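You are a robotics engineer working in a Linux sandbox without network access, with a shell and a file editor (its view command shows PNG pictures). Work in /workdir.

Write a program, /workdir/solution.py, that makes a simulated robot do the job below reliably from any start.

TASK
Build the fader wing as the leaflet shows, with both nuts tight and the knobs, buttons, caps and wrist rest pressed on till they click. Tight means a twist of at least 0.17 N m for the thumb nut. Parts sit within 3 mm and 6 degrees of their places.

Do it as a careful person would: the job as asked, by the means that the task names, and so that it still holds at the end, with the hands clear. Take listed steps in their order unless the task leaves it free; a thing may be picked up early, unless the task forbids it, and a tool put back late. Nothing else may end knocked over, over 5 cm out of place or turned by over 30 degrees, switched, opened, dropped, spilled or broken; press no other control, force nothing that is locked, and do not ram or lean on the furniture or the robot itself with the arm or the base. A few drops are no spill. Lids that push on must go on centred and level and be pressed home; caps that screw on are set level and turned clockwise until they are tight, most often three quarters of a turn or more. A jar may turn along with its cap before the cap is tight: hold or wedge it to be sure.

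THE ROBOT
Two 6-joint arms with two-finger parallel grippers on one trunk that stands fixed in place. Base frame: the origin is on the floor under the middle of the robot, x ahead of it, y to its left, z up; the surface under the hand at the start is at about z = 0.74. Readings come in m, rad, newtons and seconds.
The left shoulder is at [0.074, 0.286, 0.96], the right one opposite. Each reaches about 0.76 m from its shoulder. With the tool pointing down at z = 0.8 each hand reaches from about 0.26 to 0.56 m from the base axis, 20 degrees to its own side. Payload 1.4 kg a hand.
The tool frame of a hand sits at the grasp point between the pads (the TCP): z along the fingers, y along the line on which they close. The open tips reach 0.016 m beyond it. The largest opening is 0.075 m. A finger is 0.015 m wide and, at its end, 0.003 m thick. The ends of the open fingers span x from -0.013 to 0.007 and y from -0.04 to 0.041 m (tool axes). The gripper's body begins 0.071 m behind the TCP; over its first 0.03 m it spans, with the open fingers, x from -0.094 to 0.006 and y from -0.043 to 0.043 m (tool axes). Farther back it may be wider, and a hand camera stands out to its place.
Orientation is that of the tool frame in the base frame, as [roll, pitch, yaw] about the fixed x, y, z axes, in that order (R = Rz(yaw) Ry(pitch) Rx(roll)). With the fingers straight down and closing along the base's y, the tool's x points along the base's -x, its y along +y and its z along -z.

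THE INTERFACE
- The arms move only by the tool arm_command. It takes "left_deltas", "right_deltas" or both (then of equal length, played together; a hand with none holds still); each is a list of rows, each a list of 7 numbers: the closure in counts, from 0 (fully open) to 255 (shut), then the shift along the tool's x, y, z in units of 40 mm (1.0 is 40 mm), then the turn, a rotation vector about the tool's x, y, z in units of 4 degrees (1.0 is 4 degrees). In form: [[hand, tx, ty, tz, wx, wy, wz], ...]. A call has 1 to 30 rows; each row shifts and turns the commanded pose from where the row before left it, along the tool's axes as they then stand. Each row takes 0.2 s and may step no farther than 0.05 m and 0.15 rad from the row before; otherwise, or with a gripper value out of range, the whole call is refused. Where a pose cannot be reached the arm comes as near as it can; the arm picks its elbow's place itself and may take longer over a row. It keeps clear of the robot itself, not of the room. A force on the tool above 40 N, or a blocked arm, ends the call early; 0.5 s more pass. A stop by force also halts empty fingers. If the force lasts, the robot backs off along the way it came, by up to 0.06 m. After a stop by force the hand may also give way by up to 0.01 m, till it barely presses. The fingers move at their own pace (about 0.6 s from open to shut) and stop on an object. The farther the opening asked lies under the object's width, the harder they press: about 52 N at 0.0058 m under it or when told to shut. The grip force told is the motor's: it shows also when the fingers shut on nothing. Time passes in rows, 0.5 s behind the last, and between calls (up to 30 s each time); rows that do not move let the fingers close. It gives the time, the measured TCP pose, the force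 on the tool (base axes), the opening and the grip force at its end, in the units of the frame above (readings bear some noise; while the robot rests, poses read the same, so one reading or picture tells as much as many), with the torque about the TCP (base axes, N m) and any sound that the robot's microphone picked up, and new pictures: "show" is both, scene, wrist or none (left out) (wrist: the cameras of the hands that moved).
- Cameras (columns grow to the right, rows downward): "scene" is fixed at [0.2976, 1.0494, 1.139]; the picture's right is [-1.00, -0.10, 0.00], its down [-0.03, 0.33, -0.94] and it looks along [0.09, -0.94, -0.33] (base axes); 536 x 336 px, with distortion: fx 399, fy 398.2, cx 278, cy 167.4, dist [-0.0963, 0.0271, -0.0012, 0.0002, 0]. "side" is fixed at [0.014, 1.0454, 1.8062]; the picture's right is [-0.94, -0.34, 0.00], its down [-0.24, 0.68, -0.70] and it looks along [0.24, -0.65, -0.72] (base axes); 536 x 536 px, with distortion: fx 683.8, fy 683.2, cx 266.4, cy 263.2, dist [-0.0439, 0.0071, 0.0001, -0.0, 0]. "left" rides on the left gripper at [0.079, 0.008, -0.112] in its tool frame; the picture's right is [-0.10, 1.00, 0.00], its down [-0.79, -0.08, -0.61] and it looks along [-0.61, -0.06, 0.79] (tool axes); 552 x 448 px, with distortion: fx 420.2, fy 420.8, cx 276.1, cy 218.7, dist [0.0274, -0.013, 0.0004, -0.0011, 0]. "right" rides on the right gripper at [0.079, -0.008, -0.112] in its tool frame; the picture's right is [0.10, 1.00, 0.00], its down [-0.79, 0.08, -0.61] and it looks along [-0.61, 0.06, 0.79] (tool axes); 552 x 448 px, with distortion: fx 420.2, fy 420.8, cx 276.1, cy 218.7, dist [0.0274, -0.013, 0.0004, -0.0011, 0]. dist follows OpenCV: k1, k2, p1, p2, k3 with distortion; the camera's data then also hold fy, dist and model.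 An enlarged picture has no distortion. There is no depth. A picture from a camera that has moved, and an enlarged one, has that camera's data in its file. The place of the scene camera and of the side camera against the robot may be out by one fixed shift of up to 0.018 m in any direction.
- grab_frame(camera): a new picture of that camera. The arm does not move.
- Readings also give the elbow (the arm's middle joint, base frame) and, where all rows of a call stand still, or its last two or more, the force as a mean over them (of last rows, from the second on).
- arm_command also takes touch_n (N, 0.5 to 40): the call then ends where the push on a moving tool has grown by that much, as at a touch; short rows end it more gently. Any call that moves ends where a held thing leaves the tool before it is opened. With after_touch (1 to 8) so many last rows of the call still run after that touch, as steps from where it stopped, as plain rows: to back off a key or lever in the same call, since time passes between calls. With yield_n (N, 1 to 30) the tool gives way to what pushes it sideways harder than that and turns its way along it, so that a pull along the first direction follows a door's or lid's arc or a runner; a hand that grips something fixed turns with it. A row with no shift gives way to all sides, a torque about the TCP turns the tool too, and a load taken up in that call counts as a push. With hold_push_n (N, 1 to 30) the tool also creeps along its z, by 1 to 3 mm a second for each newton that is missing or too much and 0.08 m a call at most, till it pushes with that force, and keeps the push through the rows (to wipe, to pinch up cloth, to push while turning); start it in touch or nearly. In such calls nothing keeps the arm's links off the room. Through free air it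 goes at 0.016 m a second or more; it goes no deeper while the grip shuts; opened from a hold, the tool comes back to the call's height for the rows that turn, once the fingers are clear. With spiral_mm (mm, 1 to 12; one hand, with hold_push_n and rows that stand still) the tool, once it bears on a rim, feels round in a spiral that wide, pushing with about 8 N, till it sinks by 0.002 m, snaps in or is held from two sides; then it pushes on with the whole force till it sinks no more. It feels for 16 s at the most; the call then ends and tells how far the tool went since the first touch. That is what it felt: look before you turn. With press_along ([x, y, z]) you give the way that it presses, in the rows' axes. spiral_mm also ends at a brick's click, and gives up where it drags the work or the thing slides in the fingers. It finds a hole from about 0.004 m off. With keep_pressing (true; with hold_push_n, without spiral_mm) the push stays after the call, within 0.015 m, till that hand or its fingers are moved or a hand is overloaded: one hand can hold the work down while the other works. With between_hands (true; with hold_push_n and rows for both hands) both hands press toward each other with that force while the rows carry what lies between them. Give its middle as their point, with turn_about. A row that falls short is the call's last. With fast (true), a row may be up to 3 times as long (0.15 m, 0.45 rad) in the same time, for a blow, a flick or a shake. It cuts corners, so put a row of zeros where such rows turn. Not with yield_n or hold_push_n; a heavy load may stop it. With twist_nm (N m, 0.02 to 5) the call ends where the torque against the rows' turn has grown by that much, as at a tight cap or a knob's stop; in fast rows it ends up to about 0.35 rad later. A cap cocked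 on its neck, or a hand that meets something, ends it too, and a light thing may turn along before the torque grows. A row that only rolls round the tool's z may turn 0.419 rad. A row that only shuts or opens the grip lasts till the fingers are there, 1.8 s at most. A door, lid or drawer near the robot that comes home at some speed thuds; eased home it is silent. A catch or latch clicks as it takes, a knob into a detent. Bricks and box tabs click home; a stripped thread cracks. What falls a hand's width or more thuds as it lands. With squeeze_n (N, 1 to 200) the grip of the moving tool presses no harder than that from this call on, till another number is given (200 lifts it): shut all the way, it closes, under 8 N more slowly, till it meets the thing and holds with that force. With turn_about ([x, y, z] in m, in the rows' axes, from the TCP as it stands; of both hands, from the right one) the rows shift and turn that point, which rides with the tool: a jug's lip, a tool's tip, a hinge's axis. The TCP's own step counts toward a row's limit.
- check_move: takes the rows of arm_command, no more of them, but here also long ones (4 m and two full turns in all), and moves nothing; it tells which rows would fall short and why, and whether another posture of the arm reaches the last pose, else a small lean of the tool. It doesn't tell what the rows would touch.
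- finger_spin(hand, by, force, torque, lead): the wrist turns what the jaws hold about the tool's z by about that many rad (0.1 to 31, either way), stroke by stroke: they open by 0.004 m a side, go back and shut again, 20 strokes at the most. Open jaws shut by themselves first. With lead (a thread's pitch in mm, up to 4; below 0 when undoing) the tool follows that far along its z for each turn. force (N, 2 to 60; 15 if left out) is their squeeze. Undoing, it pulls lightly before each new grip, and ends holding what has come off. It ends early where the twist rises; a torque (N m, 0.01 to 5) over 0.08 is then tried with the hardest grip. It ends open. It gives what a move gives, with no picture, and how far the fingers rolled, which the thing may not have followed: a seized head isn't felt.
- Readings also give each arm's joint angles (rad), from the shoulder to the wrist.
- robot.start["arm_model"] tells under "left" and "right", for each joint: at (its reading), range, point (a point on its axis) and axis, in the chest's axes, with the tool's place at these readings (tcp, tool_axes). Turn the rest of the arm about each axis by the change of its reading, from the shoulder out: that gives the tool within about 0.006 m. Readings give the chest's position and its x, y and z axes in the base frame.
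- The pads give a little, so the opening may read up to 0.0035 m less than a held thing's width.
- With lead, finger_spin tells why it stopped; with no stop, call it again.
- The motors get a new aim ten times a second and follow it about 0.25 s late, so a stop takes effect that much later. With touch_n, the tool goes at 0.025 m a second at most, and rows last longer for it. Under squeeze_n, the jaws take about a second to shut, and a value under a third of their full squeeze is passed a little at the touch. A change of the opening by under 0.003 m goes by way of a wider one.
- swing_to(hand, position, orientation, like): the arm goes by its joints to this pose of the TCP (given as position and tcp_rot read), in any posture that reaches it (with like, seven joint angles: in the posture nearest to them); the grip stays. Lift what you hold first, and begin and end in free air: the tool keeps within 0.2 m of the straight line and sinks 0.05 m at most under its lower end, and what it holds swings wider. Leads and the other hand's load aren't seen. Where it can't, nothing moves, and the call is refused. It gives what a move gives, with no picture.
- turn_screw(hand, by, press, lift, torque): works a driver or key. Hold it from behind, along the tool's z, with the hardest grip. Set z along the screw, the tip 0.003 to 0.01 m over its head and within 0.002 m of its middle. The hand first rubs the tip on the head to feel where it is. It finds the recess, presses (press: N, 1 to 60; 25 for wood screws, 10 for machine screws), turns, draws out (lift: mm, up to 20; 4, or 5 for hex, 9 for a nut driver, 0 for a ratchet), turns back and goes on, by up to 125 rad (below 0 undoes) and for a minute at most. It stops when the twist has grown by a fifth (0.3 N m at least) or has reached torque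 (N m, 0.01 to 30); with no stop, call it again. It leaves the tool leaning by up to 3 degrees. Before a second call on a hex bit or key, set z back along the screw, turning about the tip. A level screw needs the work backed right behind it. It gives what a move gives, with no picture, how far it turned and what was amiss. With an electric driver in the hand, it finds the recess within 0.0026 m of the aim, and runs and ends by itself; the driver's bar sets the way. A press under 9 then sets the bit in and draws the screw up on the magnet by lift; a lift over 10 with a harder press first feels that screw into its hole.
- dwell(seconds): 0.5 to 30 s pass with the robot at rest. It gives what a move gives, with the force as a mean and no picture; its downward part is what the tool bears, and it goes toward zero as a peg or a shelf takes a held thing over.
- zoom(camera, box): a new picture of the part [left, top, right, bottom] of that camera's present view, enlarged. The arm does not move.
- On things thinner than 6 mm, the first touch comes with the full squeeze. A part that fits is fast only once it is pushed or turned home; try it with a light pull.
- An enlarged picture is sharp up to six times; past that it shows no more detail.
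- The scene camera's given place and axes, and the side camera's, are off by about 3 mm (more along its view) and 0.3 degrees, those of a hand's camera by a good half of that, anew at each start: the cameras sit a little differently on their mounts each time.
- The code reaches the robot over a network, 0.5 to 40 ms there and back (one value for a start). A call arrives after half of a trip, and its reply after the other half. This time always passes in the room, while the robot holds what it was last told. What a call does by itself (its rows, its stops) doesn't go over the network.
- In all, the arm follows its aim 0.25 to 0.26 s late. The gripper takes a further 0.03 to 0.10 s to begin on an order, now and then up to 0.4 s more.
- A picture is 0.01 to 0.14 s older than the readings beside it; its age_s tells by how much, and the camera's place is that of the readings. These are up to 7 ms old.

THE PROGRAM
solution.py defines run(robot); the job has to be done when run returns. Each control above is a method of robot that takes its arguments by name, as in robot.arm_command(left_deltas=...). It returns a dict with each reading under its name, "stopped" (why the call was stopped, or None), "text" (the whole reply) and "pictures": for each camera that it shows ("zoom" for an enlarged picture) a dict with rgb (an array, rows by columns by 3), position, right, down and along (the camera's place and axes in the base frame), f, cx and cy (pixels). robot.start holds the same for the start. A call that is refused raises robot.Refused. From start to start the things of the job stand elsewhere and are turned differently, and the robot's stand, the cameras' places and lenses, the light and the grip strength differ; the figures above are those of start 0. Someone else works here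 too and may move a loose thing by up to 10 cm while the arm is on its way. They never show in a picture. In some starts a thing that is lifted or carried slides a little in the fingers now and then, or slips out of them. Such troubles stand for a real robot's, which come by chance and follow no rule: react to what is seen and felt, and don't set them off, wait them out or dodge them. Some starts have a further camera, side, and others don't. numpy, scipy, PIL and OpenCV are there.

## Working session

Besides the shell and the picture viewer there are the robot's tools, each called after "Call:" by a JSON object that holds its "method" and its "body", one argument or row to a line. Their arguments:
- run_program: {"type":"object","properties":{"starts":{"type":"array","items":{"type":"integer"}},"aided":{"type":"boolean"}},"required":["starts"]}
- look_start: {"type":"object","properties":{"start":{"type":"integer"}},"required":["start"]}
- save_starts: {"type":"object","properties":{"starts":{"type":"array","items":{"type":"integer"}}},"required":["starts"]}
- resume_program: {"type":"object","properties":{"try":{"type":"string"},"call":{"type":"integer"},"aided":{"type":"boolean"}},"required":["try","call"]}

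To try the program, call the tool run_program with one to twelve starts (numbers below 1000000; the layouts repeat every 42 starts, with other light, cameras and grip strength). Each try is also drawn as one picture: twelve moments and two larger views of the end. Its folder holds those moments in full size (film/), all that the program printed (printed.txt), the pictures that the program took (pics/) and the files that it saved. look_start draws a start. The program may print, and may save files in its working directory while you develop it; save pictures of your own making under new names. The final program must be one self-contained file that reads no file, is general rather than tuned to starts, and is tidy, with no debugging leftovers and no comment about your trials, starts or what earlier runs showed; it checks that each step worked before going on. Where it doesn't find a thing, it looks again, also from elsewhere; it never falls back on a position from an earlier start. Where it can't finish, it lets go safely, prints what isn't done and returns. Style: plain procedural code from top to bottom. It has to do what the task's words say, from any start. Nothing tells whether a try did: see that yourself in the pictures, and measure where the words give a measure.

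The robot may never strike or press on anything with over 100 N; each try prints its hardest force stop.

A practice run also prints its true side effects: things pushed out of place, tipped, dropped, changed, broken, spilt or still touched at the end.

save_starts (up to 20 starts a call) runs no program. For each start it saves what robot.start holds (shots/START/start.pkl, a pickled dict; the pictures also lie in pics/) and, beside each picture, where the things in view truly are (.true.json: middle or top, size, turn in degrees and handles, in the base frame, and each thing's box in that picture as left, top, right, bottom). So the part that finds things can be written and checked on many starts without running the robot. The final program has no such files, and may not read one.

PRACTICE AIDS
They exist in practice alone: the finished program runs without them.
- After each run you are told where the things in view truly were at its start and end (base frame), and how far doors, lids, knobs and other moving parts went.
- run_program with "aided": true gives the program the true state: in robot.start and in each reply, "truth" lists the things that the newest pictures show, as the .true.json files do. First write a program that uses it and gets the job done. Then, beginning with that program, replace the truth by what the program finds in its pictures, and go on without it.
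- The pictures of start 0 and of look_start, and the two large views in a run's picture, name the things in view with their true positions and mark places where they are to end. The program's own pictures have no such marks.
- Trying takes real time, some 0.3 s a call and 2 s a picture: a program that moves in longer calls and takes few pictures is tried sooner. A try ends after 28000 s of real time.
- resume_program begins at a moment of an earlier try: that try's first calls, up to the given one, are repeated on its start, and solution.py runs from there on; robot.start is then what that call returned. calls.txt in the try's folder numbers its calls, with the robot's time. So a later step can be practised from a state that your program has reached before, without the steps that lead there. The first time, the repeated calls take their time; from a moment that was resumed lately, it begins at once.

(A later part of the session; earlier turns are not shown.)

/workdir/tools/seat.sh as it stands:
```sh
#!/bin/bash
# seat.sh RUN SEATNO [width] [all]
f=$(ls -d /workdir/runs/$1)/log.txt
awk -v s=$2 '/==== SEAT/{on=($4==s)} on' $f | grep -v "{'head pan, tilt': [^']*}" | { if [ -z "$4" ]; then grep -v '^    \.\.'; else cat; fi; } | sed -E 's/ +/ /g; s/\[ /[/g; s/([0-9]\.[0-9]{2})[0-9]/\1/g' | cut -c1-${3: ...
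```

```bash
cd /workdir && cat src/g_grasp.py; sed -n 265,300p src/h_work.py
```

```text
# ---------------------------------------------------------------- choosing how to take a part and where to set it

# Grips that are not square, for parts that are hard to get at: roll and yaw in rad, shift and lift in mm.
SKEWS = [(0.28, 0, 0, 0), (-0.28, 0, 0, 0), *itertools.product([0], (0, 0.35, -0.35), (2.5, -2.5), [0]),
         *itertools.product([0], (0, 0.35, -0.35, 0.7, -0.7), [0], (0, 2.5))]
BAR_SKEWS = list(itertools.product(0.24 * np.arange(-3, 4), [0], (0, 35, -35, 70, -70), [0]))


def obstacle_map(world, but=None):
    return cv2.dilate(height_map(world, loose_things(world, but)), np.ones((3, 3)))


@functools.cache
def grasps_for(kind):
    """The ways to hold a part: tool poses in its frame, the width between the pads and a cost."""
    turns, grasps = KINDS[kind]["turns"], []
    for number, (point, width, closing) in enumerate(KINDS[kind]["grips"]):
        steps = range(turns if point[0] else 1 if closing[2] else turns // 2)
        backs = (0, 3, 5, 7) if closing[2] else (0, 2, 4)
        for step, side, angle, back in itertools.product(steps, (1, -1), np.arange(56) * 360 / 56, backs):
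            ahead = turn(closing * angle * DEGREE) @ np.roll(closing, 1)
            axes = np.c_[np.cross(side * closing, ahead), side * closing, ahead]
            end_in_view = -12 * np.sign(axes[1, 0]) * Y * (kind == "wrist rest")
            tool = pose(turn(Z * 2 * np.pi * step / turns)) @ pose(axes, (point + end_in_view - back * ahead) * MM - axes @ PAD)
            grasps.append({"tool": tool, "width": width * MM, "cost": 0.04 * back * min(back, 4) + 0.4 * number + 2 * (width < 10)})
    return grasps


def way_up(tool):
    """The direction nearest to straight up in which open fingers slide off what lies between them."""
    return unit(Z - tool[2, 1] * tool[:3, 1])


def effort(arm, obstacles, tool, width, gaps):
    """How awkward a pose is for the hand, infinite if it can't be taken, and the best of the gaps beside the part."""
    joints = solve_chain(inv(arm["base"]) @ tool) - arm["offsets"]
    margin = min((joints - JOINT_LOW).min(), (JOINT_HIGH - joints).min())
    if margin < 0.07 or tool[2, 2] > -0.35:
        return np.inf, 0
    cost = 1.5 * max(1.25 - joints[2], 0) + 14 * max(0.95 - joints[2], 0) ** 2 + 3 * max(0.25 - margin, 0)
    cost += 2 * (1 + tool[2, 2]) + 0.05 * joints[5] ** 2
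    room, choices = clearance(obstacles, hand_at(tool, width)), [(np.inf, 0)]
    for gap in gaps:
        if room > 0.8 * MM:
            room = min(room, clearance(obstacles, hand_at(tool, width + 2 * gap * MM)))
        spare = trunk_room(arm, tool, width + 2 * gap * MM) if room > 0.8 * MM and tool[0, 3] < 0.32 else 1
        if room > 0.8 * MM and spare > 0:
            tight = 0.3 * max(2.5 - room / MM, 0) + 0.08 * max(15 - spare / MM, 0)
            choices.append((cost + tight + 4 / gap - 4 / gaps[-1], gap * MM))
    return min(choices)


def best_goal(arm, obstacles, grasp, goals):
    """Of the poses in which a held part might be set down, each with its cost, the easiest: cost, gap and pose."""
    best = np.inf, 0, None
    for goal, extra, steepest in goals:
        tool = goal @ grasp["tool"]
        if extra < best[0] and -tool[2, 2] > np.cos(steepest * DEGREE):
            cost, gap = effort(arm, obstacles, tool, grasp["width"], (2.5, 4.5))
            if cost + extra < best[0]:
                best = cost + extra, gap, goal
    return best


def ways_to_take(arm, obstacles, part, skews):
    """The poses from which an arm can grip a part. A skew rolls, turns, shifts and lifts the hand off the square grip."""
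    takes, widened, span = [], cv2.dilate(obstacles, np.ones((9, 9))), KINDS[part["kind"]]["span"]
    corners = carry(part["pose"], KINDS[part["kind"]]["shape"]["corners"])
    for grasp in grasps_for(part["kind"]):
        square = part["pose"] @ grasp["tool"]
        if square[2, 2] > -0.5 or abs(square[2, 1]) > 0.65:
            continue
        along = unit(np.cross(square[:3, 1], Z))
        for roll, yaw, shift, lift in skews:
            moved = shifted(square, (shift * along + lift * way_up(square)) * MM)
            tool = turned(moved, roll * along + yaw * Z, carry(moved, PAD))
            width = grasp["width"] + 0.015 * (abs(roll) + abs(yaw))
            if span < 0.1:
                width = np.ptp(corners @ tool[:3, 1])
            cost, gap = effort(arm, obstacles, tool, width, (2, 3.5, 6, 9))
            if cost < np.inf:
                tried = sum(norm(np.r_[difference(tool, other)] / np.repeat([0.02, 0.2], 3)) < 1 for other in arm["shunned"])
                cost += grasp["cost"] + np.abs([roll, yaw, shift, lift, square[2, 1], tried]) @ [5, 3.5, 0.01 / span, 0.5, 2, 1.5]
                cramped = clearance(widened, hand_at(tool, width + 2 * gap)) < 0
                eye = carry(tool, arm["mount"][:3, 3]) + 0.035 * Z
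                cost += 0.3 * cramped + 2.5 * screened(obstacles, eye, corners[::len(corners) // 12 + 1]).mean() ** 2
                takes.append({"cost": cost, "tool": tool, "grasp": {**grasp, "tool": inv(part["pose"]) @ moved},
                              "opening": width + 2 * gap, "narrow": gap < 0.005 or cramped})
    return takes


def plan_move(world, arm, part, make_goals, skews=((0, 0, 0, 0),), like=None):
    """The easiest way for an arm to take a part so that it can set it down at one of the goals."""
    obstacles = obstacle_map(world, part)
    takes = ways_to_take(arm, obstacles, part, skews)
    goals = make_goals(world, arm, part, obstacles) if takes else []
    for take in takes if like is not None else ():
        take["cost"] += 0.7 * min(norm(take["tool"] - like), 1)
    best = {"cost": np.inf}
    for take in sorted(takes, key=lambda take: take["cost"])[:400]:
        if goals and take["cost"] + goals[0][1] + 0.15 < best["cost"]:
            cost, gap, goal = best_goal(arm, obstacles, take["grasp"], goals)
            if take["cost"] + cost < best["cost"]:
                best = {**take, "cost": take["cost"] + cost, "gap": gap, "goal": goal,
                        "arm": arm, "part": part, "make_goals": make_goals, "skews": skews}
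    return best


def seat_goals(world, arm, part, obstacles):
    """The poses in which a part fits the next seat, each with a cost and the steepest lean of the tool."""
    kind, place = SEATS[len(world["fitted"])]
    turns, raised = KINDS[kind]["turns"], np.add(place, Z * KINDS[kind].get("short", 0)) * MM
    return [(world["chassis"] @ pose(turn(Z * 2 * np.pi * k / turns), raised), 0, KINDS[kind].get("lean", 32))
            for k in range(turns)]


def board_goals(world, arm, part, obstacles):
    """Free places on the board where a part can be set down: upright, or else lying so that it is easy to right."""
    kind, frame = KINDS[part["kind"]], part["pose"]
    points = np.vstack([kind["shape"]["corners"][::3], kind["shape"]["ends"].mean(1)[::5]]) - middle_of(kind["shape"])
    free = cv2.distanceTransform(np.uint8(np.abs(obstacles - BOARD) < 0.001), cv2.DIST_L2, 3) * MM
    spots = carry(world["bench"], block(range(-140, 141, 20), range(-380, 381, 20), [0]) * MM)
    spots = spots[map_at(free, spots) > 0.02]
    from_arm, from_left = ((spots - each["foot"]) * [1, 1, 0] for each in (arm, world["left"]))
    righting, shares = swing_between(frame[:3, 2], Z), (0.5, 1)
    if frame[2, 2] < -0.6:
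        righting, shares = swing_between(frame[:3, int(part["kind"] != "wrist rest")], Z), (0.4, 0.75)
    turns = [(righting, 0)]
    if norm(righting) > 0.3:
        turns += [(righting - unit(righting) * share * kind["topple"] * DEGREE, 0.9 * share) for share in shares]
        turns += [(0 * Z, 6 if kind["span"] > 0.1 else 4)]
    goals = []
    for (vector, extra), yaw in itertools.product(turns, np.radians(np.arange(0, 360, 20))):
        rotation = turn(Z * yaw) @ turn(vector) @ frame[:3, :3]
        spread, lying = points @ rotation.T, abs(rotation[2, 2]) < 0.6
        room = map_at(free, spots[:, None] + spread).min(1)
        far = np.abs(norm(from_arm, axis=1) - 0.36) + 2 * np.abs(norm(from_left, axis=1) - (0.48 if lying else 0.36))
        if lying:
            far += 0.15 * (1 + unit(from_left) @ rotation[:, 2])
        elif kind["span"] > 0.1:
            askew = kind["turns"] * heading(world["chassis"][:3, :3].T @ rotation[:, 0])
            far += 0.25 * abs(np.angle(np.exp(1j * askew))) / kind["turns"]
        for plenty in (0.025, 0.06):
            best = np.argmin(2 * far + 30 * np.maximum(plenty - room, 0))
            if room[best] > 0.008:
                position = spots[best] - Z * spread[:, 2].min() - rotation @ middle_of(kind["shape"])
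                goals.append((pose(rotation, position), extra + 2 * far[best], 64))
    return sorted(goals, key=lambda goal: goal[1])


def choose_move(world, parts):
    """The next move toward fitting one of the parts: to its seat, else to a better place, else clearing its neighbours."""
    kind, arms = parts[0]["kind"], (world["left"], world["right"])
    moves = [plan_move(world, world["left"], part, seat_goals) for part in parts]
    if min(move["cost"] for move in moves) > 2.2:
        moves += [plan_move(world, arm, part, board_goals) for part in parts for arm in arms]
    if min(move["cost"] for move in moves) > 4:
        skews = BAR_SKEWS if kind == "wrist rest" else SKEWS
        moves += [plan_move(world, arm, part, board_goals, skews) for part in parts for arm in arms]
    if min(move["cost"] for move in moves) == np.inf:
        near = [other for other in world["parts"] if other["kind"] not in (kind, "plate")
                and any(norm(other["pose"][:3, 3] - part["pose"][:3, 3]) < 0.08 for part in parts)]
        moves += [plan_move(world, arm, other, board_goals) for other in near for arm in arms]
    return min(moves, key=lambda move: move["cost"] + 1.5 * (move.get("make_goals") is board_goals))


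def find_chassis_again(world):
    """Looks for the chassis from high above, in case it has been moved."""
    arm = take_arm(world, "left")
    travel(arm, overlook(arm, world["chassis"][:3, 3], [0.4, 0.33, 0.26]), 0.92)
    yaws = heading(world["chassis"][:3, 0]) / DEGREE + np.arange(-30, 31, 5)
    found, score = search_view(look(arm), world["assembly"], yaws)
    note("chassis again", float(score), np.r_[difference(world["chassis"], found)] * 1000)
    if score > 0.55 and norm(np.r_[difference(world["chassis"], found)] * [1, 1, 0, 0, 0, 0.1]) > 0.003:
        world["chassis"] = flat_on_board(found)
        map_ground(world)


def sight_stem(world, view, hold, seat):
    """The seat of a small part, corrected by where a view shows the stem that it goes onto."""
    stem, frame = STEMS.get(hold["kind"].split()[-1]), world["chassis"] @ pose(position=seat[:3, 3])
    if stem is None:
        return seat
    view["covered"] |= silhouette(view, KINDS[hold["kind"]]["shape"]["solids"], shifted(view["tool"] @ hold["pose"], -Z * MM))
    seen, score = track(view, stem, frame, 0.0012, (0.0005, 0.0005, 1e-5, 1e-4, 1e-4, 1e-4))
    note("  stem", float(score), (seen[:3, 3] - frame[:3, 3]) * 1000)
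    keep("fit", name="stem " + hold["kind"].split()[-1], pose=seen, view=view["n"], score=score)  #dev
    return pose(seat[:3, :3], carry(inv(world["chassis"]), seen[:3, 3])) if score > 0.6 else seat


def entry_height(kind):
    """How far the hand goes down with a part after it has met what guides it."""
    return (KINDS[kind]["mouth"] - KINDS[kind].get("short", 0)) * MM


def aim_at_seat(world, arm, hold, planned, aside):
    """Lines the held part up just over its seat and dips it. Gives the tool's pose for the seated part, or None."""
    kind = hold["kind"]
    mouth = entry_height(kind)
    tolerance = np.array([0.35 * MM, 1.5 * MM, 0.005 if KINDS[kind]["span"] > 0.1 else 0.01 * KINDS[kind]["turns"]])
    DEV["tag"] = "hover " + kind  #dev
    if not still_held(arm, hold) or not (kind == "plate" or sight_chassis(world, arm, kind, tool_pose(arm) @ hold["pose"])):
```

```bash
cd /workdir && cat dev/main.py dev/hooks.py; ls dev; cat src/e_moves.py
```

```text
LIMIT=105; TRIES=14
def snapshot(world):
    keep('state',world={k:({a:b for a,b in v.items() if a not in('robot','reply','lens')} if k in('left','right') else v) for k,v in world.items() if k not in('ground','assembly')})
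def run(robot):
    robot=Recorder(robot); DEV['tag']='cal'; t0=_tm.time(); cv2.setNumThreads(1)
    world={"left": new_arm(robot, "left"), "right": new_arm(robot, "right"), "parts": [], "fitted": [], "misses": [], "assembly": CHASSIS}; set_up(world)
    note('PARTS',len(world['parts']),[k for k in KINDS if sought(world,k)],'cpu',_tm.process_time())
    for kind,place in SEATS:
        snapshot(world); note('==== SEAT',len(world['fitted']),kind,'t',world['left']['reply']['time_s'],'cpu',_tm.process_time(),'wall',_tm.time()-t0,'MB',__import__('resource').getrusage(0).ru_maxrss//1000)
        if _os.path.exists('/workdir/STOP') or _tm.time()-t0>LIMIT*60: note('STOPPED'); break
        try: ok=fit_next_part(world)
        except Exception:
            import traceback; note('CRASH',traceback.format_exc()); ok=False
        if not ok:
            note('FAILED',kind); print('failed',kind)
            if kind=='plate': return
            world['fitted'].append((kind,pose(position=np.array(place)*MM)))
    for s in('left','right'): park(world[s])
import pickle as _pk, time as _tm, os as _os
np.set_printoptions(precision=1,suppress=True,linewidth=220)
DEV=dict(n=0,t=0,truth=None,tag='',f=None)
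def note(*a,level=1):
    s=' '.join('%.3f'%x if isinstance(x,float) else str(x) for x in a)
    with open('log.txt','a') as f: print(('' if level==1 else '    .. ')+'[%d]'%DEV['n'],s,file=f)
def keep(kind,**d):
    with open('log.pkl','ab') as f: _pk.dump(dict(kind=kind,n=DEV['n'],tag=DEV['tag'],**d),f)
def keep_view(arm,view):
    view['n']=DEV['n']; view['width']=arm['width']; view['side']=arm['side']
    keep('view',view={k:v for k,v in view.items() if k not in('rgb','covered')},truth=DEV['truth'])
class Recorder:
    def __init__(s,r): s.r=r; s.start=r.start; s.Refused=r.Refused; DEV['truth']=r.start.get('truth')
    def __getattr__(s,name):
        def call(**k):
            r=getattr(s.r,name)(**k); DEV['n']+=1
            if r.get('truth') is not None: DEV['truth']=r['truth']
            if name not in('zoom','grab_frame'):
                keep('call',name=name,args={a:b for a,b in k.items() if 'deltas' not in a},r={a:b for a,b in r.items() if a not in('pictures','truth')})
                odd={a:b for a,b in r.items() if not a.startswith(('left_','right_','chest','time_s','text','pictures','truth','left joints','right joints','stops so','stopped in','head pan')) and b}
                if odd: note('!!',name,str(odd)[:330])
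            return r
        return call
def things(name): return [t for t in DEV['truth'] if name in t['name']]
hooks.py
main.py
off.py
raw.py
show.py
t_aim.py
t_body.py
t_chain.py
t_fad.py
t_find.py
t_fing.py
t_hard.py
t_held.py
t_line.py
t_loc.py
t_mock.py
t_plan.py
t_pop.py
t_rest.py
t_sends.py
t_shift.py
t_shown.py
t_stem.py
x0.py
x1.py
x2.py
x3.py
x4.py
x5.py
x6.py
x_body.py
# ---------------------------------------------------------------- moving about

def travel(arm, goal, height, obstacles=None):
    """Brings the tool to a pose by way of the given height, drawing it in where obstacles are in the way."""
    arm["base"] = arm["fitted_base"]
    start = tool_pose(arm)
    above = [shifted(tool, Z * max(height - tool[2, 3], 0)) for tool in (start, goal)]
    first, last = (joints_for(arm, tool) for tool in above)
    routes = []
    for detour in ([0, 0, 0], [0.04, 0, 0.03], [-0.05, 0, 0.03], [0, 0, 0.08], [-0.1, 0, 0.08]):
        count = int(norm((last - first) * [1, 1, 1, 0.8, 0.8, 0.6]) / 0.07 + norm(detour) / 0.012) + 1
        poses = []
        for share in np.arange(1, count + 1) / count:
            tool = true_pose(arm, first + (last - first) * share)
            tool[2, 3] = above[0][2, 3] + (above[1][2, 3] - above[0][2, 3]) * share
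            poses.append(shifted(tool, np.multiply(detour, min(4 * share, 4 - 4 * share, 1))))
        room = 1 if obstacles is None else min(clearance(obstacles, hand_at(tool, arm["width"])) for tool in poses)
        routes.append((min(room, 0.015), poses))
        if room > 0.015:
            break
    poses = straight(start, above[0], 0.02) + max(routes, key=lambda route: route[0])[1] + straight(above[1], goal, 0.015)
    arm["parked"] = False
    arrived = drive(arm, [joints_for(arm, tool) for tool in poses])
    renew_aim(arm, arm["aim"])
    return arrived


def park(arm):
    outward = 0.9 if arm["side"] == "left" else -0.25
    goal = pose(pointing_down(outward, 0.2), arm["foot"] + turn(Z * outward) @ [0.27, 0, 0])
    arm["parked"] = arm["parked"] or any(travel(arm, goal, 0.92) for _ in range(3))


def take_arm(world, side):
    """Gives one arm, with the other out of its way."""
    park(world["right" if side == "left" else "left"])
    return world[side]


def viewpoint(arm, point, axes, distance):
    """The tool pose from which the camera sees a point clear of the fingers."""
    return pose(axes, point - axes @ carry(arm["mount"], unit(np.array([0, -0.19, 1])) * distance))


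def leaning(arm, point, yaw, outward, sideways=0.0):
    """Tool axes for work at a point, told in degrees from the way in which the arm reaches for it."""
    return (turn(Z * heading(point - arm["foot"])) @ turn(-Y * outward * DEGREE) @ turn(X * sideways * DEGREE)
            @ pointing_down(yaw * DEGREE))


# ---------------------------------------------------------------- learning an arm's errors

TABLE, BOARD = 0.74, 0.749
SIGHTING_POSTURES = ((0, 15, 0, 0.38), (55, 25, 15, 0.33), (100, 5, -12, 0.24), (35, -8, -20, 0.23),
                     (0, 35, 0, 0.27), (-35, 0, 20, 0.25), (-100, 25, 12, 0.28), (-70, 10, -15, 0.36),
                     (0, 0, 0, 0.21), (80, 40, -45, 0.36), (-80, 40, 45, 0.36))


def flat_on_board(frame):
    return pose(turn(Z * heading(frame[:3, 0])), [*frame[:2, 3], BOARD])


def find_chassis(arm):
    """Searches the table for the chassis. Gives its rough pose, or None."""
    for yaws in (np.arange(-15, 16, 5), np.arange(-180, 180, 5)):
        for y in (0.2, 0.4, 0.0):
            middle = np.array([0.42, y, BOARD])
            travel(arm, overlook(arm, middle, [0.4]), 0.92)
            view = look(arm)
            found, score = search_view(view, CHASSIS, yaws)
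            note("chassis", float(score), found[:3, 3] * 1000, turn_vector(found[:3, :3]) * 1000)
            if score > 0.7:
                arm["sightings"].append((view["joints"], inv(view["camera"]) @ found))
                return fit_arm(arm, flat_on_board(found), 0.05)
    return None


def search_view(view, shape, yaws):
    """Searches a whole view for a large thing that lies flat on the board, at one of these yaws in degrees."""
    middle = on_level(view, view["centre"] - [0, 60], BOARD)
    guesses = [pose(turn(Z * yaw * DEGREE), middle + shift) for shift in block(*[(-0.08, 0, 0.08)] * 2, [0]) for yaw in yaws]
    return best_fit(view, shape, slide(view, shape, guesses, 0.06)[:8], 0.012)


def best_fit(view, shape, guesses, reach):
    found, _ = max((track(view, shape, guess, reach) for guess in guesses), key=lambda fit: fit[1])
    return track(view, shape, found, reach / 4, count=1000)


def fit_arm(arm, chassis, leeway):
    """Finds the joint offsets, foot and camera mount that explain the arm's sightings of the chassis.

    Gives the pose of the chassis, which may be out by leeway metres.
    """
    spread = np.repeat([0.015, 0.05, 0.01, 0.002, 0.01, 0.002, 0.004, leeway, 2 * leeway], [1, 5, 2, 1, 2, 3, 3, 2, 1])

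    def adopt(values):
        arm["offsets"] = values[:6]
        arm["base"] = arm["fitted_base"] = pose(turn([*values[9:11], 0]), arm["foot"] + values[6:9])
        arm["mount"] = arm["read_mount"] @ pose(turn(values[14:17]), values[11:14])
        return chassis @ pose(turn(Z * values[19]), [*values[17:19], 0])

    def misfit(scaled):
        place = adopt(scaled * spread)
        gaps = [difference(place, true_pose(arm, joints) @ arm["mount"] @ seen) for joints, seen in arm["sightings"]]
        return np.r_[scaled, 1.5 * np.arcsinh(np.array(gaps) / [[MM], [0.0045]]).ravel(),
                     carry(arm["mount"], arm["tcp_seen"]).ravel() / (0.25 * MM)]

    result = least_squares(misfit, np.zeros(20), method="lm", xtol=1e-3)
    note("fit_arm", arm["side"], len(arm["sightings"]), result.x * spread * 1000, float(result.fun[20:].std()), level=2)
    return adopt(result.x * spread)


def calibrate(arm, chassis, leeway):
    """Looks at the chassis from many postures and fits the arm to what it sees."""
    views = []
    for yaw, outward, sideways, distance in SIGHTING_POSTURES:
        middle = carry(chassis, Z * 25 * MM)
        choices = [viewpoint(arm, middle, leaning(arm, middle, yaw, outward + more, sideways), distance + farther)
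                   for farther in (0, 0.05, 0.1, 0.15) for more in (0, 10, -10, 20, 30)]
        choices = [tool for tool in choices if reach_margin(arm, tool) > 0.05 and in_open_air(tool)]
        if not choices:
            continue
        travel(arm, choices[0], BOARD + 0.13)
        views.append(view := look(arm))
        doubt = 0.09 if not arm["sightings"] else 0.06 if len(arm["sightings"]) < 3 else 0.02
        eye = view["camera"][:3, 3]
        guesses = [turned(chassis, unit(middle - eye) * roll, eye) for roll in np.linspace(-2, 2, 9) * doubt]
        found, score = best_fit(view, CHASSIS, slide(view, CHASSIS, guesses, doubt)[:3], 0.01)
        note("sighting", float(score), np.r_[difference(chassis, found)] * 1000, level=2)
        if score > 0.68:
            arm["sightings"].append((view["joints"], inv(view["camera"]) @ found))
            chassis = fit_arm(arm, chassis, leeway)
    sight_fingers(arm, views)
    return fit_arm(arm, chassis, leeway)


def sight_fingers(arm, views):
    """Notes where the camera sees the TCP, by the open fingertips, which alone stay dark through all of the views."""
    view = {"rgb": np.max([view["rgb"] for view in views], axis=0), "f": views[0]["f"], "centre": views[0]["centre"],
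            "camera": arm["mount"], "covered": np.zeros_like(views[0]["covered"])}
    seen = pose()
    for reach in (0.004, 0.001):
        seen, score = track(view, OPEN_FINGERTIPS, seen, reach, (0.003,) * 3 + (0.002,) * 3)
    note("fingers", float(score), np.r_[difference(pose(), seen)] * 1000)
    if score > 0.45:
        arm["tcp_seen"] = carry(inv(arm["mount"]), seen[:3, 3])


def in_open_air(tool):
    points = carry(tool, np.array([[0, 40, 16], [0, -40, 16], [-95, 60, -60], [-95, -60, -60], [100, 0, -115]]) * MM)
    return ((points > [0.18, -0.38, BOARD + 0.09]) & (points < [0.57, 0.75, 2])).all()


def overlook(arm, point, distances):
    """A tool pose from which the camera looks down on a point as steeply as it can, or None."""
    for slant, distance in itertools.product(range(0, 50, 7), distances):
        cameras = [leaning(arm, point, roll, slant) for roll in range(0, 360, 15)]
        choices = [pose(axes @ turn(-0.17 * X), point - axes[:, 2] * distance) @ inv(arm["mount"]) for axes in cameras]
        choices = [tool for tool in choices if in_open_air(tool) and reach_margin(arm, tool) > 0.04]
        if choices:
            return min(choices, key=lambda tool: norm(joints_for(arm, tool) - arm["joints"] * [1, 1, 1, 1, 0.5, 0.5]))
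    return None
```

```bash
cd /workdir && tools/seat.sh 029_start64 6 120 | grep -v " fit \| stroke\|twist" | head -120; awk '/==== SEAT/{exit} {print}' runs/029_start64/log.txt | grep -c "survey"
```

```text
[983] ==== SEAT 6 nut t 1611.60 cpu 248.45 wall 2372.52 MB 178
[983] MOVE nut right board_goals 0.04 [400.9 -166.2 749.1] z [0. -0. -1.]
[988] locate nut 0.90 [1.7 1. -0.3 -0.1 0.1 -240.3] tilt 0 1
[988] sag 0.30
[995] grip 1.15 opening 40.10 width 20.30 22.00
[997] held 0.80 [-0.2 -0.2 -0.2 -2.2 1.3 -1. ] width 20.30
[997] aside 0.04 [267.5 -7.9 749.1] tilt 0
[1000] held 0.79 [0.1 -0. -0.1 1.4 -2.9 -1.1] width 20.30
[1004] MOVE nut left seat_goals 0.00 [267.5 -7.9 749.1] z [-0. -0. -1.]
[1010] locate nut 0.92 [-4.1 -3.1 0.2 -0. -0. 96.2] tilt 0 1
[1010] sag -0.17
[1016] grip 0.68 opening 40.10 width 20.70 22.00
[1018] !! arm_command {'stopped': 'stopped in row 8 (left hand): the held thing left the tool; the commanded pose is now
[1025] chassis again 0.90 [-1.7 2.1 0.1 -3.6 -3.1 1. ]
[1030] survey right [296.5 -18.9 749. ] 4159
[1037] survey left [236.4 41. 749. ] 3678
[1045] survey right [436.5 -8.7 749. ] 3501
[1051] survey left [236.2 191. 749. ] 3104
[1059] survey right [316.9 -218.9 749. ] 2995
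[1064] survey right [396.9 -228.7 749. ] 2615
[1067] survey right [246.8 -169. 749. ] 2401
[1075] survey left [536.3 141.5 749. ] 2361
[1081] survey right [586.6 -68.4 749. ] 2199
[1086] survey left [245.9 341. 749. ] 2011
[1090] survey left [325.9 351.2 749. ] 1754
[1093] survey left [196.1 270.9 749. ] 1600
[1100] survey right [277.1 -338.9 749. ] 1563
[1103] survey right [537. -288.5 749. ] 1500
[1106] survey right [606.8 -198.4 749. ] 1357
[1111] survey left [566. 311.6 749. ] 1312
[1117] survey left [606.2 201.6 749. ] 1077
[1122] survey left [425.7 461.3 749. ] 1046
[1127] survey right [646.7 -128.3 749. ] 821
[1132] survey left [225.7 521. 749. ] 799
[1141] survey left [231. 611.8 760.1] 606
[1151] survey right [597.1 -358.4 749. ] 486
[1156] survey left [625.7 501.7 749. ] 455
[1160] survey left [435.5 641.3 749. ] 253
[1169] survey left [545.5 641.5 749. ] 29
[1173] survey left [295.4 701.1 749. ] 7
[1180] survey left [655.5 611.7 749. ] 0
[1180] MOVE nut left board_goals 1.42 [222.5 611.7 760.2] z [-0.5 -0. -0.8]
[1184] locate nut 0.35 [0.9 -12.7 -0.7 0.4 -85.7 0.5] tilt 85 1
[1185] locate nut 0.50 [0.7 -19.1 -0.1 -0. -7.4 -13.3] tilt 89 1
[1188] survey left [255.5 610. 749. ] 4776
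[1199] survey left [275.4 650.1 749. ] 4538
[1207] survey left [205.4 670. 749. ] 4473
[1214] survey left [285.7 500.1 749. ] 4433
[1223] survey left [375.6 550.2 749. ] 4221
[1226] survey left [215.7 470. 749. ] 4067
[1233] survey left [285.6 550.1 749. ] 4015
[1244] survey left [395.4 680.3 749. ] 3988
[1247] survey left [355.9 380.2 749. ] 3893
[1258] survey left [385.8 410.3 749. ] 3692
[1264] survey left [256. 330. 749.] 3640
[1282] survey left [305.8 420.1 749. ] 3528
[1290] survey left [505.6 560.5 749. ] 3489
[1293] survey left [515.5 620.5 749. ] 3317
[1296] survey left [515.7 480.5 749. ] 3242
[1299] survey left [475.8 430.4 749. ] 3109
[1303] survey left [425.8 440.3 749. ] 3056
[1307] survey left [525.4 690.5 749. ] 3039
[1310] survey left [286.2 210.1 749. ] 3016
[1326] survey left [436.1 250.3 749. ] 2824
[1346] survey left [645.6 540.7 749. ] 2640
[1349] survey left [625.8 440.7 749. ] 2588
[1354] survey left [526.1 260.5 749. ] 2510
[1365] survey left [366.2 170.2 749. ] 2389
[1380] survey left [346.2 210.2 749. ] 2292
[1398] survey left [216.3 130. 749. ] 2245
[1416] survey left [226.2 180. 749. ] 2182
[1431] survey left [596. 310.6 749. ] 2152
[1445] survey left [536.3 150.5 749. ] 2111
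[1458] survey left [326.5 30.2 749. ] 1928
[1465] survey left [236.5 30. 749. ] 1716
[1478] survey left [606.2 180.6 749. ] 1620
[1494] survey left [466.4 40.4 749. ] 1491
[1500] survey right [366.6 -79.8 749. ] 1355
[1503] survey right [516.6 -59.5 749. ] 1158
[1508] survey right [246.8 -160. 749. ] 1024
[1515] survey right [446.6 -69.6 749. ] 900
[1518] survey right [196.9 -210.1 749. ] 864
[1525] survey right [206.7 -130. 749. ] 814
[1538] survey right [626.7 -89.3 749. ] 761
[1546] survey right [386.9 -219.7 749. ] 590
[1550] survey right [336.8 -179.8 749. ] 461
[1557] survey right [536.9 -229.5 749. ] 421
[1564] survey right [537. -299.5 749. ] 310
[1567] survey right [596.8 -199.4 749. ] 194
[1571] survey right [267. -319.9 749. ] 157
[1577] survey right [217. -300. 749.] 56
[1584] survey right [357. -299.8 749. ] 34
[1588] survey right [407. -289.7 749. ] 21
[1591] survey right [587.1 -359.4 749. ] 3
[1591] MOVE nut left board_goals 0.83 [264.7 -11.9 757.2] z [-0.4 -0.3 -0.8]
[1597] locate nut 0.60 [0.2 -2.2 0.2 5.6 -8. 1.2] tilt 71 1
[1598] locate nut 0.68 [0.2 -2.4 0.1 9.4 -13.4 -7.3] tilt 70 1
[1598] sag -0.22
[1607] grip 0.81 opening 40.10 width 20.70 22.00
[1609] held 0.68 [0.6 0.4 -0.3 1.4 8.5 -1.1] width 20.70
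[1609] aside 0.43 [365.7 491.2 749.1] tilt 0
[1613] held 0.75 [0.3 0. -0.4 -1.2 5.8 -0.4] width 20.70
[1616] MOVE nut left seat_goals 0.00 [365.7 491.2 749.1] z [-0. -0. -1.]
[1619] locate nut 0.87 [-2.3 -2.5 -0.9 -0.1 0.1 -104.7] tilt 0 1
[1619] sag 0.85
[1625] grip 1.09 opening 40.10 width 20.70 22.00
[1629] chassis 0.74 [-2.1 -1.1 0.3 0.1 -0.8 -1.4]
[1630] held 0.68 [0. 0.8 6. -28. -11.3 2.1] width 20.30
[1630] stem 0.69 [-0. -0. -0.]
[1633] chassis 0.70 [-0.6 1.1 0.7 0.3 -0. 3.5]
[1641] dipped 0 [-1. -1. 6.9 8.6 13.5 -12.7]
[1642] wiggled [-0.2 -0.8 6.9 7.8 10.9 -8. ] 
[1643] wiggled [-0.2 -0.6 6.9 6.7 11.5 -9.8] 
[1644] wiggled [-0.5 -1.1 6.8 4.1 11.9 -15.3] 
[1644] felt [-0.5 -1.1 6.8 4.1 11.9 -15.3] 
[1647] chassis 0.74 [-0.2 -0.3 -0.1 0.2 0. -0. ]
[1648] held 0.79 [0.2 0.1 -0.2 -4.2 1. 1.7] width 20.30
[1648] stem 0.64 [-0.1 -0. -0. ]
[1653] chassis 0.75 [-0.5 -0.5 -0.1 0.3 0.3 -3.3]
[1664] dipped 1 [0.6 -0.3 6.8 9.2 16.8 2.6]
82
```

```bash
cd /workdir && cat src/f_find.py
```

```text
# ---------------------------------------------------------------- the parts

# turns: how many times a part looks the same in a full turn. hue: its colour, in degrees.
# lies: how it may be tipped, in degrees about its x and y. grips: a point, the width there and the way of closing.
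# mouth: how high above its seat it meets what guides it, in mm. topple: how far from upright it may be let go.
KINDS = {
    "fader": {"shape": FADER, "turns": 1, "hue": 48, "span": 0.13, "lies": [(0, 0), (90, 0), (-90, 0)],
              "grips": [((-5, 0, 14), 15.4, Y), ((-15.2, 0, 33), 7, X), ((5, 0, 10.7), 21.5, Z)], "sure": 0.72, "mouth": 5.5, "topple": 20, "weight": 0.8},
    "plate": {"shape": PLATE, "turns": 1, "hue": None, "span": 0.3, "lies": [(0, 0)],
              "grips": [((12, 0, 11), 20, X)], "sure": 0.8, "mouth": 19.5, "topple": 0, "lean": 9, "weight": 4.5, "alike": range(-108, 109, 36)},
    "nut": {"shape": NUT, "turns": 24, "hue": None, "span": 0.05, "lies": [(0, 0), (35, 0), (65, 0), (90, 0), (145, 0), (180, 0)],
            "grips": [((0, 0, 11.5), 22, Y), ((0, 0, 8.5), 17, Z)], "sure": 0.7, "mouth": 17, "topple": 22, "lean": 5, "short": 8},
    "button": {"shape": BUTTON, "turns": 4, "hue": 171, "span": 0.05, "lies": [(0, 0), (45, 0), (90, 0)],
               "grips": [((0, 0, 7.5), 16, Y), ((0, 0, 6.5), 13, Z)], "sure": 0.7, "mouth": 6.5, "topple": 28},
    **{colour + " knob": {"shape": KNOB, "turns": 24, "hue": hue, "span": 0.05, "lies": [(0, 0), (35, 0), (90, 0), (180, 0)],
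                          "grips": [((0, 0, 10.5), 15.8, Y), ((0, 0, 9.5), 19, Z)], "sure": 0.7, "mouth": 11.8, "topple": 24}
       for colour, hue in (("red", 2), ("yellow", 46), ("green", 127), ("blue", 222))},
    "cap": {"shape": CAP, "turns": 2, "hue": None, "span": 0.05, "lies": [(0, 0), (45, 0), (0, 25), (90, 0), (0, 90)],
            "grips": [((0, 0, 8), 13, Y), ((0, 0, 8), 24, X), ((0, 0, 7), 14, Z)], "sure": 0.88, "mouth": 11, "topple": 25},
    "wrist rest": {"shape": REST, "turns": 2, "hue": None, "span": 0.3, "lies": [(0, 0), (0, 22), (0, 90)],
                   "grips": [((0, 0, 16), 26, X), ((7, 0, 10.5), 21, Z), ((0, 0, 4), 26, X)], "sure": 0.85, "mouth": 11.5, "topple": 36, "lean": 9, "short": 4, "weight": 0.8, "alike": range(-50, 51, 5)},
}
BOXES = ("button", "cap", "wrist rest")
SEATS = [*(("fader", (-30.6, y, 10.7)) for y in CHANNELS), ("plate", (15, 0, 32.9)),
         ("nut", (-20, 90, 35.3)), ("nut", (-20, -90, 35.3)), *(("button", (63, y, 36.5)) for y in CHANNELS),
         *((colour + " knob", (99, y, 36.5)) for colour, y in zip(("red", "yellow", "green", "blue"), CHANNELS)),
         *(("cap", (-45.8, y, 36.5)) for y in CHANNELS), ("wrist rest", (-111.2, 0, 20.3))]


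def middle_of(shape, frame=np.eye(4)):
    return carry(frame, (shape["corners"].min(0) + shape["corners"].max(0)) / 2)


def surface_points(shape, frame):
    return carry(frame, np.vstack([shape["corners"], shape["ends"].mean(1)]))


def fixed_things(world):
    return [(CHASSIS["solids"], world["chassis"]),
            *((KINDS[kind]["shape"]["solids"], world["chassis"] @ seat) for kind, seat in world["fitted"])]


def loose_things(world, but=None):
    return [(KINDS[part["kind"]]["shape"]["solids"], part["pose"]) for part in world["parts"] if part is not but]


def height_map(world, things=()):
    """For each square millimetre of the bench, how high the things on it reach."""
    heights = np.full(MAP_SIZE[::-1], TABLE, np.float32)
    front_of_stand = pose(position=X * min(0.182, world["bench"][0, 3] - 0.228))
    things = [(ROBOT_STAND, front_of_stand), (BENCH, world["bench"]), (LEAFLET_STAND, world["leaflet"]), *fixed_things(world), *things]
    solids = [carry(frame, solid * MM) for solids, frame in things for solid in solids]
    for solid in sorted(solids, key=lambda solid: solid[:, 2].max()):
        cells = np.rint((solid[:, :2] - MAP_CORNER) / MM).astype(np.int32)
        cv2.fillConvexPoly(heights, cv2.convexHull(cells), float(solid[:, 2].max()))
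    return heights


def without_stand(heights):
    return np.where(heights > BOARD + 0.105, TABLE, heights)


def clearance(heights, points):
    return (points[:, 2] - map_at(heights, points)).min()


def map_ground(world, shift=0 * X):
    world["bench"] = shifted(world["fitted_bench"], shift)
    world["ground"] = cv2.erode(height_map(world), np.ones((7, 7)))


def on_chassis(world, point):
    return (np.abs(carry(inv(world["chassis"]), point)[:2]) < [0.125, 0.119]).all()


def parts_of(world, kind):
    return [part for part in world["parts"] if part["kind"] == kind]


def strike_off(world, part):
    world["parts"] = [other for other in world["parts"] if other is not part]


def still_needed(world, kind):
    return sum(name == kind for name, _ in SEATS[len(world["fitted"]):])


def doubtful(part):
    return part["score"] <= KINDS[part["kind"]]["sure"]


def sought(world, kind):
    """Whether a part of this kind is missing from the list, or is on it with doubts."""
    return sum(not doubtful(part) for part in parts_of(world, kind)) < still_needed(world, kind)


def sight_leaflet(world, view):
    """Maps the leaflet's stand from a view of its corner."""
    guesses = [shifted(turned(world["leaflet"], Z * yaw, carry(world["leaflet"], 0.21 * Y)), shift)
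               for yaw in np.linspace(-0.3, 0.3, 31) for shift in block([0], (-0.04, 0, 0.04), [0])]
    guesses = [flat_on_board(pose(guess[:3, :3], on_level(view, project(view, guess[:3, 3]), BOARD) + shift))
               for guess in slide(view, LEAFLET, guesses, 0.025)[:15] for shift in post(0, 0, 3, [0]) * MM]
    seen, score = max((track(view, LEAFLET, guess, 0.004, (0.01, 0.01, 0.002, 0.002, 0.002, 0.1)) for guess in guesses),
                      key=lambda fit: fit[1])
    note("leaflet", float(score), np.r_[difference(world["leaflet"], seen)] * 1000, carry(inv(world["fitted_bench"]) @ seen, 0.209 * Y) * 1000)
    if score > 0.8:
        world["leaflet"] = flat_on_board(seen)


# ---------------------------------------------------------------- finding the parts

def stand(world, view, shape, frame):
    """Slides a shape along the line of sight until it rests on what lies beneath it."""
    for _ in range(2):
        sight = unit(middle_of(shape, frame) - view["camera"][:3, 3])
        height = np.clip(clearance(world["ground"], surface_points(shape, frame)), -0.2, 0.2)
        frame = shifted(frame, -sight / min(sight[2], -0.1) * height)
    return frame


def mark_evidence(view, shape, frame):
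    samples, ways = outline(view, shape, frame, among=shape["drawn"])
    if len(samples) < 6 or abs(unit(view["camera"][:3, 3] - middle_of(shape, frame)) @ frame[:3, 2]) < 0.3:
        return 0.0
    reach = max(2, 0.5 * MM * view["f"] / norm(frame[:3, 3] - view["camera"][:3, 3]))
    return np.mean(find_edges(view, carry(frame, samples), ways @ frame[:3, :3].T, reach)[2] > 0.4) - 0.4


def refit(world, view, kind, guess, reach):
    """Fits a part that rests on the bench, lying flat unless it clearly leans. Gives its pose and a score."""
    shape = KINDS[kind]["shape"]
    free = track(view, shape, guess, reach, (0.01, 0.01, 0.003, 0.3, 0.3, 0.3))[0]
    free, score = track(view, shape, stand(world, view, shape, free), reach / 3, (0.005, 0.005, 0.001, 0.2, 0.2, 0.2))
    if KINDS[kind]["turns"] > 4:
        free = free @ pose(turn(Z * (heading(free[2]) - np.pi / 2)))
    axis = np.abs(free[2, :3]).argmax()
    lean = np.cross(free[:3, axis] * np.sign(free[2, axis]), Z)
    beneath = map_at(world["ground"], carry(free, shape["corners"])[:, None] + post(0, 0, 7, [0]) * MM)
    on_both_rims = kind == "nut" and 0.35 < free[2, 2] < 0.55
    fits = [(free, score - (0 if on_both_rims else 0.06 if np.ptp(beneath) > 0.003 else 0.2))]
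    if norm(lean) < 0.3:
        flat = stand(world, view, shape, turned(free, unit(lean) * np.arcsin(norm(lean)), middle_of(shape, free)))
        fits.append(track(view, shape, flat, reach / 3, (0.005, 0.005, 0.001, 0.002, 0.002, 0.2)))
    frame, score = max(fits, key=lambda fit: fit[1])
    mask = silhouette(view, shape["solids"], frame)
    if kind in BOXES:
        flipped = turned(frame, frame[:3, 0] * np.pi, middle_of(shape, frame))
        if mark_evidence(view, shape, flipped) > mark_evidence(view, shape, frame) + 0.1:
            frame = flipped
        marked = max(mark_evidence(view, shape, frame), 0)
        score += 0.25 * marked * (kind == "cap") - 0.3 * max(0.8 - weakest_side(view, shape, frame), 0)
        score -= 3 * max(printed_share(view, mask, frame) - 0.03 - 0.2 * marked, 0) * (kind != "wrist rest")
    elif kind == "nut" and abs(frame[2, 2]) < 0.3:
        score -= 0.4 * max(0.3 - weakest_side(view, shape, frame), 0)
    return frame, (score + 0.05 * (frame[2, 2] > 0.99)) * coloured_as(view, kind, mask)


def refit_lengthwise(world, view, kind, guess):
    """Fits a long part, which looks much the same when it is shifted along itself. Gives its pose and a score."""
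    fits = [(*refit(world, view, kind, guess @ pose(position=Y * shift * MM), 0.003), abs(shift)) for shift in KINDS[kind]["alike"]]
    return max(fits, key=lambda fit: fit[1] - 0.0003 * fit[2])[:2]


def weakest_side(view, shape, frame):
    """The least share of a box's outline that is found along any one of its sides."""
    samples, ways = outline(view, shape, frame, 1000, ~shape["drawn"])
    if len(samples) < 12:
        return 0.0
    found = find_edges(view, carry(frame, samples), ways @ frame[:3, :3].T, 2)[2] > 0
    sides = np.c_[samples < shape["corners"].min(0) + 2 * MM, samples > shape["corners"].max(0) - 2 * MM].T
    return min([1, *(found[side].mean() for side in sides if side.sum() > 7)])


def printed_share(view, mask, frame):
    """The share of the masked pixels that lie in thin dark strokes, as on a label."""
    size = int(2.5 * MM * view["f"] / norm(frame[:3, 3] - view["camera"][:3, 3])) + 2
    level = cv2.GaussianBlur(view["rgb"][..., 2], (0, 0), 1)
    strokes = cv2.morphologyEx(level, cv2.MORPH_BLACKHAT, np.ones((size, size))) > 0.15 * level + 15
    return np.sum(strokes & cv2.erode(np.uint8(mask), np.ones((size, size)))) / (mask.sum() + 1)


def hue_share(view, mask, hue):
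    """The share of the masked pixels that have this hue."""
    if "hsv" not in view:
        view["hsv"] = cv2.cvtColor(view["rgb"].astype(np.float32), cv2.COLOR_RGB2HSV)
    hues, strength, _ = view["hsv"][mask & ~view["covered"]].T
    return np.sum((np.abs((hues - hue + 180) % 360 - 180) < 24) & (strength > (0.45 if hue < 90 else 0.25))) / (len(hues) + 1)


def coloured_as(view, kind, mask):
    if KINDS[kind]["hue"] is not None:
        return hue_share(view, mask, KINDS[kind]["hue"]) > (-1 if kind == "fader" else 0.4)
    if kind == "wrist rest":
        return mask.any() and np.median(view["rgb"][mask]) < 0.6 * np.percentile(view["rgb"], 85)
    if kind == "cap" and np.sum(view["rgb"][mask] @ [1, 0, -1]) < 0:
        return False
    return max(hue_share(view, mask, hue) for hue in (2, 46, 127, 171, 222)) < 0.6


def landmark(kind):
    """The point by which a part is found: its middle, or a fader's motor."""
    return np.array([45.6, 0, 12]) * MM if kind == "fader" else middle_of(KINDS[kind]["shape"])


def recognise(world, view, kind, point, yaws=None, reach=0.009):
    """Tries the ways in which a part may lie with its landmark at a point. Gives a pose and a score."""
    shape, turns, span = (KINDS[kind][key] for key in ("shape", "turns", "span"))
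    fits = []
    for lie in KINDS[kind]["lies"]:
        every = np.radians(np.arange(0, 360 / (turns if sum(lie) % 180 == 0 else 1), 4 if span > 0.1 else 15))
        rotations = [turn(Z * yaw) @ turn(np.radians([*lie, 0])) for yaw in (every if yaws is None else yaws)]
        guesses = [stand(world, view, shape, pose(rotation, point - rotation @ landmark(kind))) for rotation in rotations]
        fits += [refit(world, view, kind, facing_out(world, kind, guess), 0.0015 + span / 80)
                 for guess in slide(view, shape, guesses, 0.04 if span > 0.2 else reach)[:7 if kind == "nut" else 4]]
    return max(fits, key=lambda fit: fit[1])


def facing_out(world, kind, frame):
    """A box on its side is taken to point away from the board, as one that toppled off it does, till it shows otherwise."""
    place = carry(inv(world["bench"]), frame[:3, 3]) * [1, 1, 0]
    outward = world["bench"][:3, :3] @ (place - np.clip(place, [-0.13, -0.37, 0], [0.13, 0.37, 0]))
    if kind in BOXES and frame[2, 2] < 0.3 and frame[:3, 2] @ outward < 0:
        return turned(frame, frame[:3, 0] * np.pi, middle_of(KINDS[kind]["shape"], frame))
    return frame


def from_above(world, view):
    """A view redrawn as seen from above: the picture, its points and which of them show open bench."""
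    steps = np.arange(-250, 251) * MM
    points = on_level(view, view["centre"] - [0, 60], BOARD + 0.004) + np.stack(np.meshgrid(steps, steps, 0), -1)[:, :, 0]
    pixels = project(view, points).astype(np.float32)
    shown = cv2.remap(np.uint8(~view["covered"]), pixels, None, cv2.INTER_NEAREST)
    shown &= (map_at(world["ground"], points) < BOARD + 0.038) & (points[..., 0] > world["bench"][0, 3] - 0.215)
    return cv2.remap(view["rgb"], pixels, None, cv2.INTER_LINEAR), points, cv2.erode(shown, np.ones((5, 5)))


def closed_outlines(world, view, least):
    """The points that have edges all around them, as a small part has, the clearest first."""
    picture, points, shown = from_above(world, view)
    maps, total = edge_maps(picture), 0
    for k in range(16):
        ends = np.rint(16 + np.outer([5, 15], turn(Z * k * np.pi / 8)[:2, 0])).astype(int)
        total += np.log(np.clip(cv2.dilate(maps[k % 8] * shown, cv2.line(np.zeros((33, 33), np.uint8), *ends, 1)), 0.02, 0.4))
    score = cv2.GaussianBlur(np.exp(total / 16), (0, 0), 2) * shown
    peaks = (score == cv2.dilate(score, np.ones((15, 15)))) & (score > least)
    return points[peaks][np.argsort(-score[peaks])]


def bars(world, view):
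    """The middle and the heading of each long dark bar."""
    picture, points, shown = from_above(world, view)
    level = np.log(cv2.medianBlur(picture.max(2), 5) + np.float32(25))
    darker = cv2.morphologyEx(np.where(shown, level, level[shown > 0].max(initial=0)), cv2.MORPH_BLACKHAT, np.ones((45, 45)))
    found = []
    for least in (0.25, 0.5):
        mask = cv2.morphologyEx(np.uint8(darker > least) & shown, cv2.MORPH_OPEN, np.ones((11, 11)))
        for contour in cv2.findContours(mask, cv2.RETR_EXTERNAL, cv2.CHAIN_APPROX_SIMPLE)[0]:
            (column, row), sides, angle = cv2.minAreaRect(contour)
            if 90 < max(sides) < 240 and min(sides) < 48:
                found.append((points[int(row), int(column)], (angle + 90 * (sides[0] > sides[1])) * DEGREE))
    return found


def explained(world, view, thorough):
    """The pixels that show known things. A thorough search also looks on the chassis."""
    things = [(solids, frame) for solids, frame in fixed_things(world)
              if not thorough or np.ptp(solids[0][:, 0]) < 200]
    things += [thing for thing, part in zip(loose_things(world), world["parts"]) if not doubtful(part)]
    mask = sum((silhouette(view, *thing) for thing in things), np.zeros(view["covered"].shape, np.uint8))
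    return cv2.dilate(mask, np.ones((7, 7))) > 0


def disc(view, point, radius):
    return silhouette(view, [lathe([(radius, 0)], sides=12)], pose(position=point))


def enter_part(world, view, kind, frame, score):
    """Lists a part that fits well and is in full view. Gives the places that deserve another look."""
    shape = KINDS[kind]["shape"]
    frame = stand(world, view, shape, frame)
    middle = middle_of(shape, frame)
    shown = in_view(view, carry(frame, np.vstack([shape["solids"][0], *shape["marks"]]) * MM)).mean()
    note("  fit", kind, float(score), float(shown), middle * 1000, "tilt", int(np.degrees(np.arccos(np.clip(frame[2, 2], -1, 1)))), level=1 if score > 0.6 else 2)
    score -= 0.03 * sum(norm(miss - middle) < 0.011 for miss in world["misses"])
    twins = [part for part in world["parts"] if norm(middle_of(KINDS[part["kind"]]["shape"], part["pose"]) - middle) < 0.011]
    least = max([KINDS[kind]["sure"] if on_chassis(world, middle) else 0.58, *(twin["score"] for twin in twins)])
    if score < least or middle[0] < world["bench"][0, 3] - 0.21 or not all(doubtful(twin) for twin in twins):
        return []
    if shown < (0.5 if norm(project(view, middle) - view["centre"] + [0, 70]) < 50 else 0.85):
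        if kind != "wrist rest" or shown < 0.45 or on_chassis(world, middle):
            return [middle] * bool(score > KINDS[kind]["sure"] - 0.1)
        if not twins:       # a wrist rest with one end hidden has to be seen twice
            score = min(score, KINDS[kind]["sure"] - 0.01)
    for twin in twins:
        strike_off(world, twin)
    world["parts"].append({"kind": kind, "pose": frame, "score": score})
    keep("part", name=kind, pose=frame, view=view["n"], score=score)  #dev
    if len(parts_of(world, kind)) > still_needed(world, kind):
        strike_off(world, min(parts_of(world, kind), key=lambda part: part["score"]))
    return [middle] * bool(0 <= KINDS[kind]["sure"] - score < 0.08)


def examine(world, arm, view, kinds, thorough):
    """Lists the missing parts of these kinds that a view shows. Gives the places that deserve another look."""
    def wanted(kind):
        return kind in kinds and sought(world, kind)

    def new(point):
        return not explained(world, view, thorough)[disc(view, point, 2)].any()

    doubts = []
    if wanted("plate"):
        beside = {**view, "covered": view["covered"] | explained(world, view, thorough)}
        found = search_view(beside, PLATE, np.arange(-180, 180, 5) if thorough else np.arange(-15, 16, 5))[0]
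        doubts += enter_part(world, view, "plate", *refit_lengthwise(world, view, "plate", found))
    for point, yaw in bars(world, view):
        if wanted("wrist rest") and new(point):
            found = recognise(world, view, "wrist rest", point, yaw + np.radians([-2, 0, 2, 178, 180, 182]))[0]
            doubts += enter_part(world, view, "wrist rest", *refit_lengthwise(world, view, "wrist rest", found))
    points = closed_outlines(world, view, 0.12 if thorough else 0.18)
    for point in points:
        if wanted("fader") and hue_share(view, disc(view, point, 11), KINDS["fader"]["hue"]) > 0.02 and new(point):
            found, score = recognise(world, view, "fader", point)
            if score > 0.55:
                close = look(arm, middle_of(FADER, found), 0.14)
                doubts += enter_part(world, close, "fader", *recognise(world, close, "fader", point))
    for point in points:
        middle = disc(view, point, 6)
        likely = [kind for kind in KINDS if wanted(kind) and KINDS[kind]["span"] < 0.1 and coloured_as(view, kind, middle)]
        if likely and new(point) and not view["covered"][middle].any():
            close = look(arm, point, 0.05)
            fits = [(kind, *recognise(world, close, kind, point)) for kind in likely]
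            doubts += enter_part(world, close, *max(fits, key=lambda fit: fit[2]))
    return doubts


def survey(world, kinds, start, thorough):
    """Looks over the bench, outward from a starting point, until no part of these kinds is missing."""
    unseen = carry(world["bench"], block(range(-190, 280, 10), range(-600, 480, 10), [0]) * MM)
    unseen = unseen[map_at(world["ground"], unseen) < BOARD + (0.038 if thorough else 0.001)]
    doubts, visited = [], [Z]
    while (len(unseen) or doubts) and any(sought(world, kind) for kind in kinds):
        if doubts:
            point = doubts.pop()
            if norm(visited - point, axis=1).min() < 0.02:
                continue
        else:
            point = unseen[norm(unseen - start, axis=1).argmin()]
            around = unseen[norm(unseen - point, axis=1) < (0.11 if thorough else 0.17)]
            point = around[norm(around - around.mean(0), axis=1).argmin()]
        visited.append(point)
        unseen = unseen[norm(unseen - point, axis=1) > 0.035]
        arm = take_arm(world, "left" if point[1] > 0 else "right")
        tool = overlook(arm, point, [0.26, 0.3, 0.22, 0.35] if thorough else [0.33, 0.29, 0.37, 0.25])
        if tool is not None:
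            arm["closure"] = 0
            travel(arm, tool, BOARD + 0.13)
            view = look(arm)
            note("survey", arm["side"], point * 1000, len(unseen))
            doubts += examine(world, arm, view, kinds, thorough)
            seen = np.all([in_view(view, unseen + corner) for corner in post(0, 0, 13, [8]) * MM], axis=0)
            unseen = unseen[~seen | (unit(view["camera"][:3, 3] - unseen)[:, 2] < 0.7)]
```

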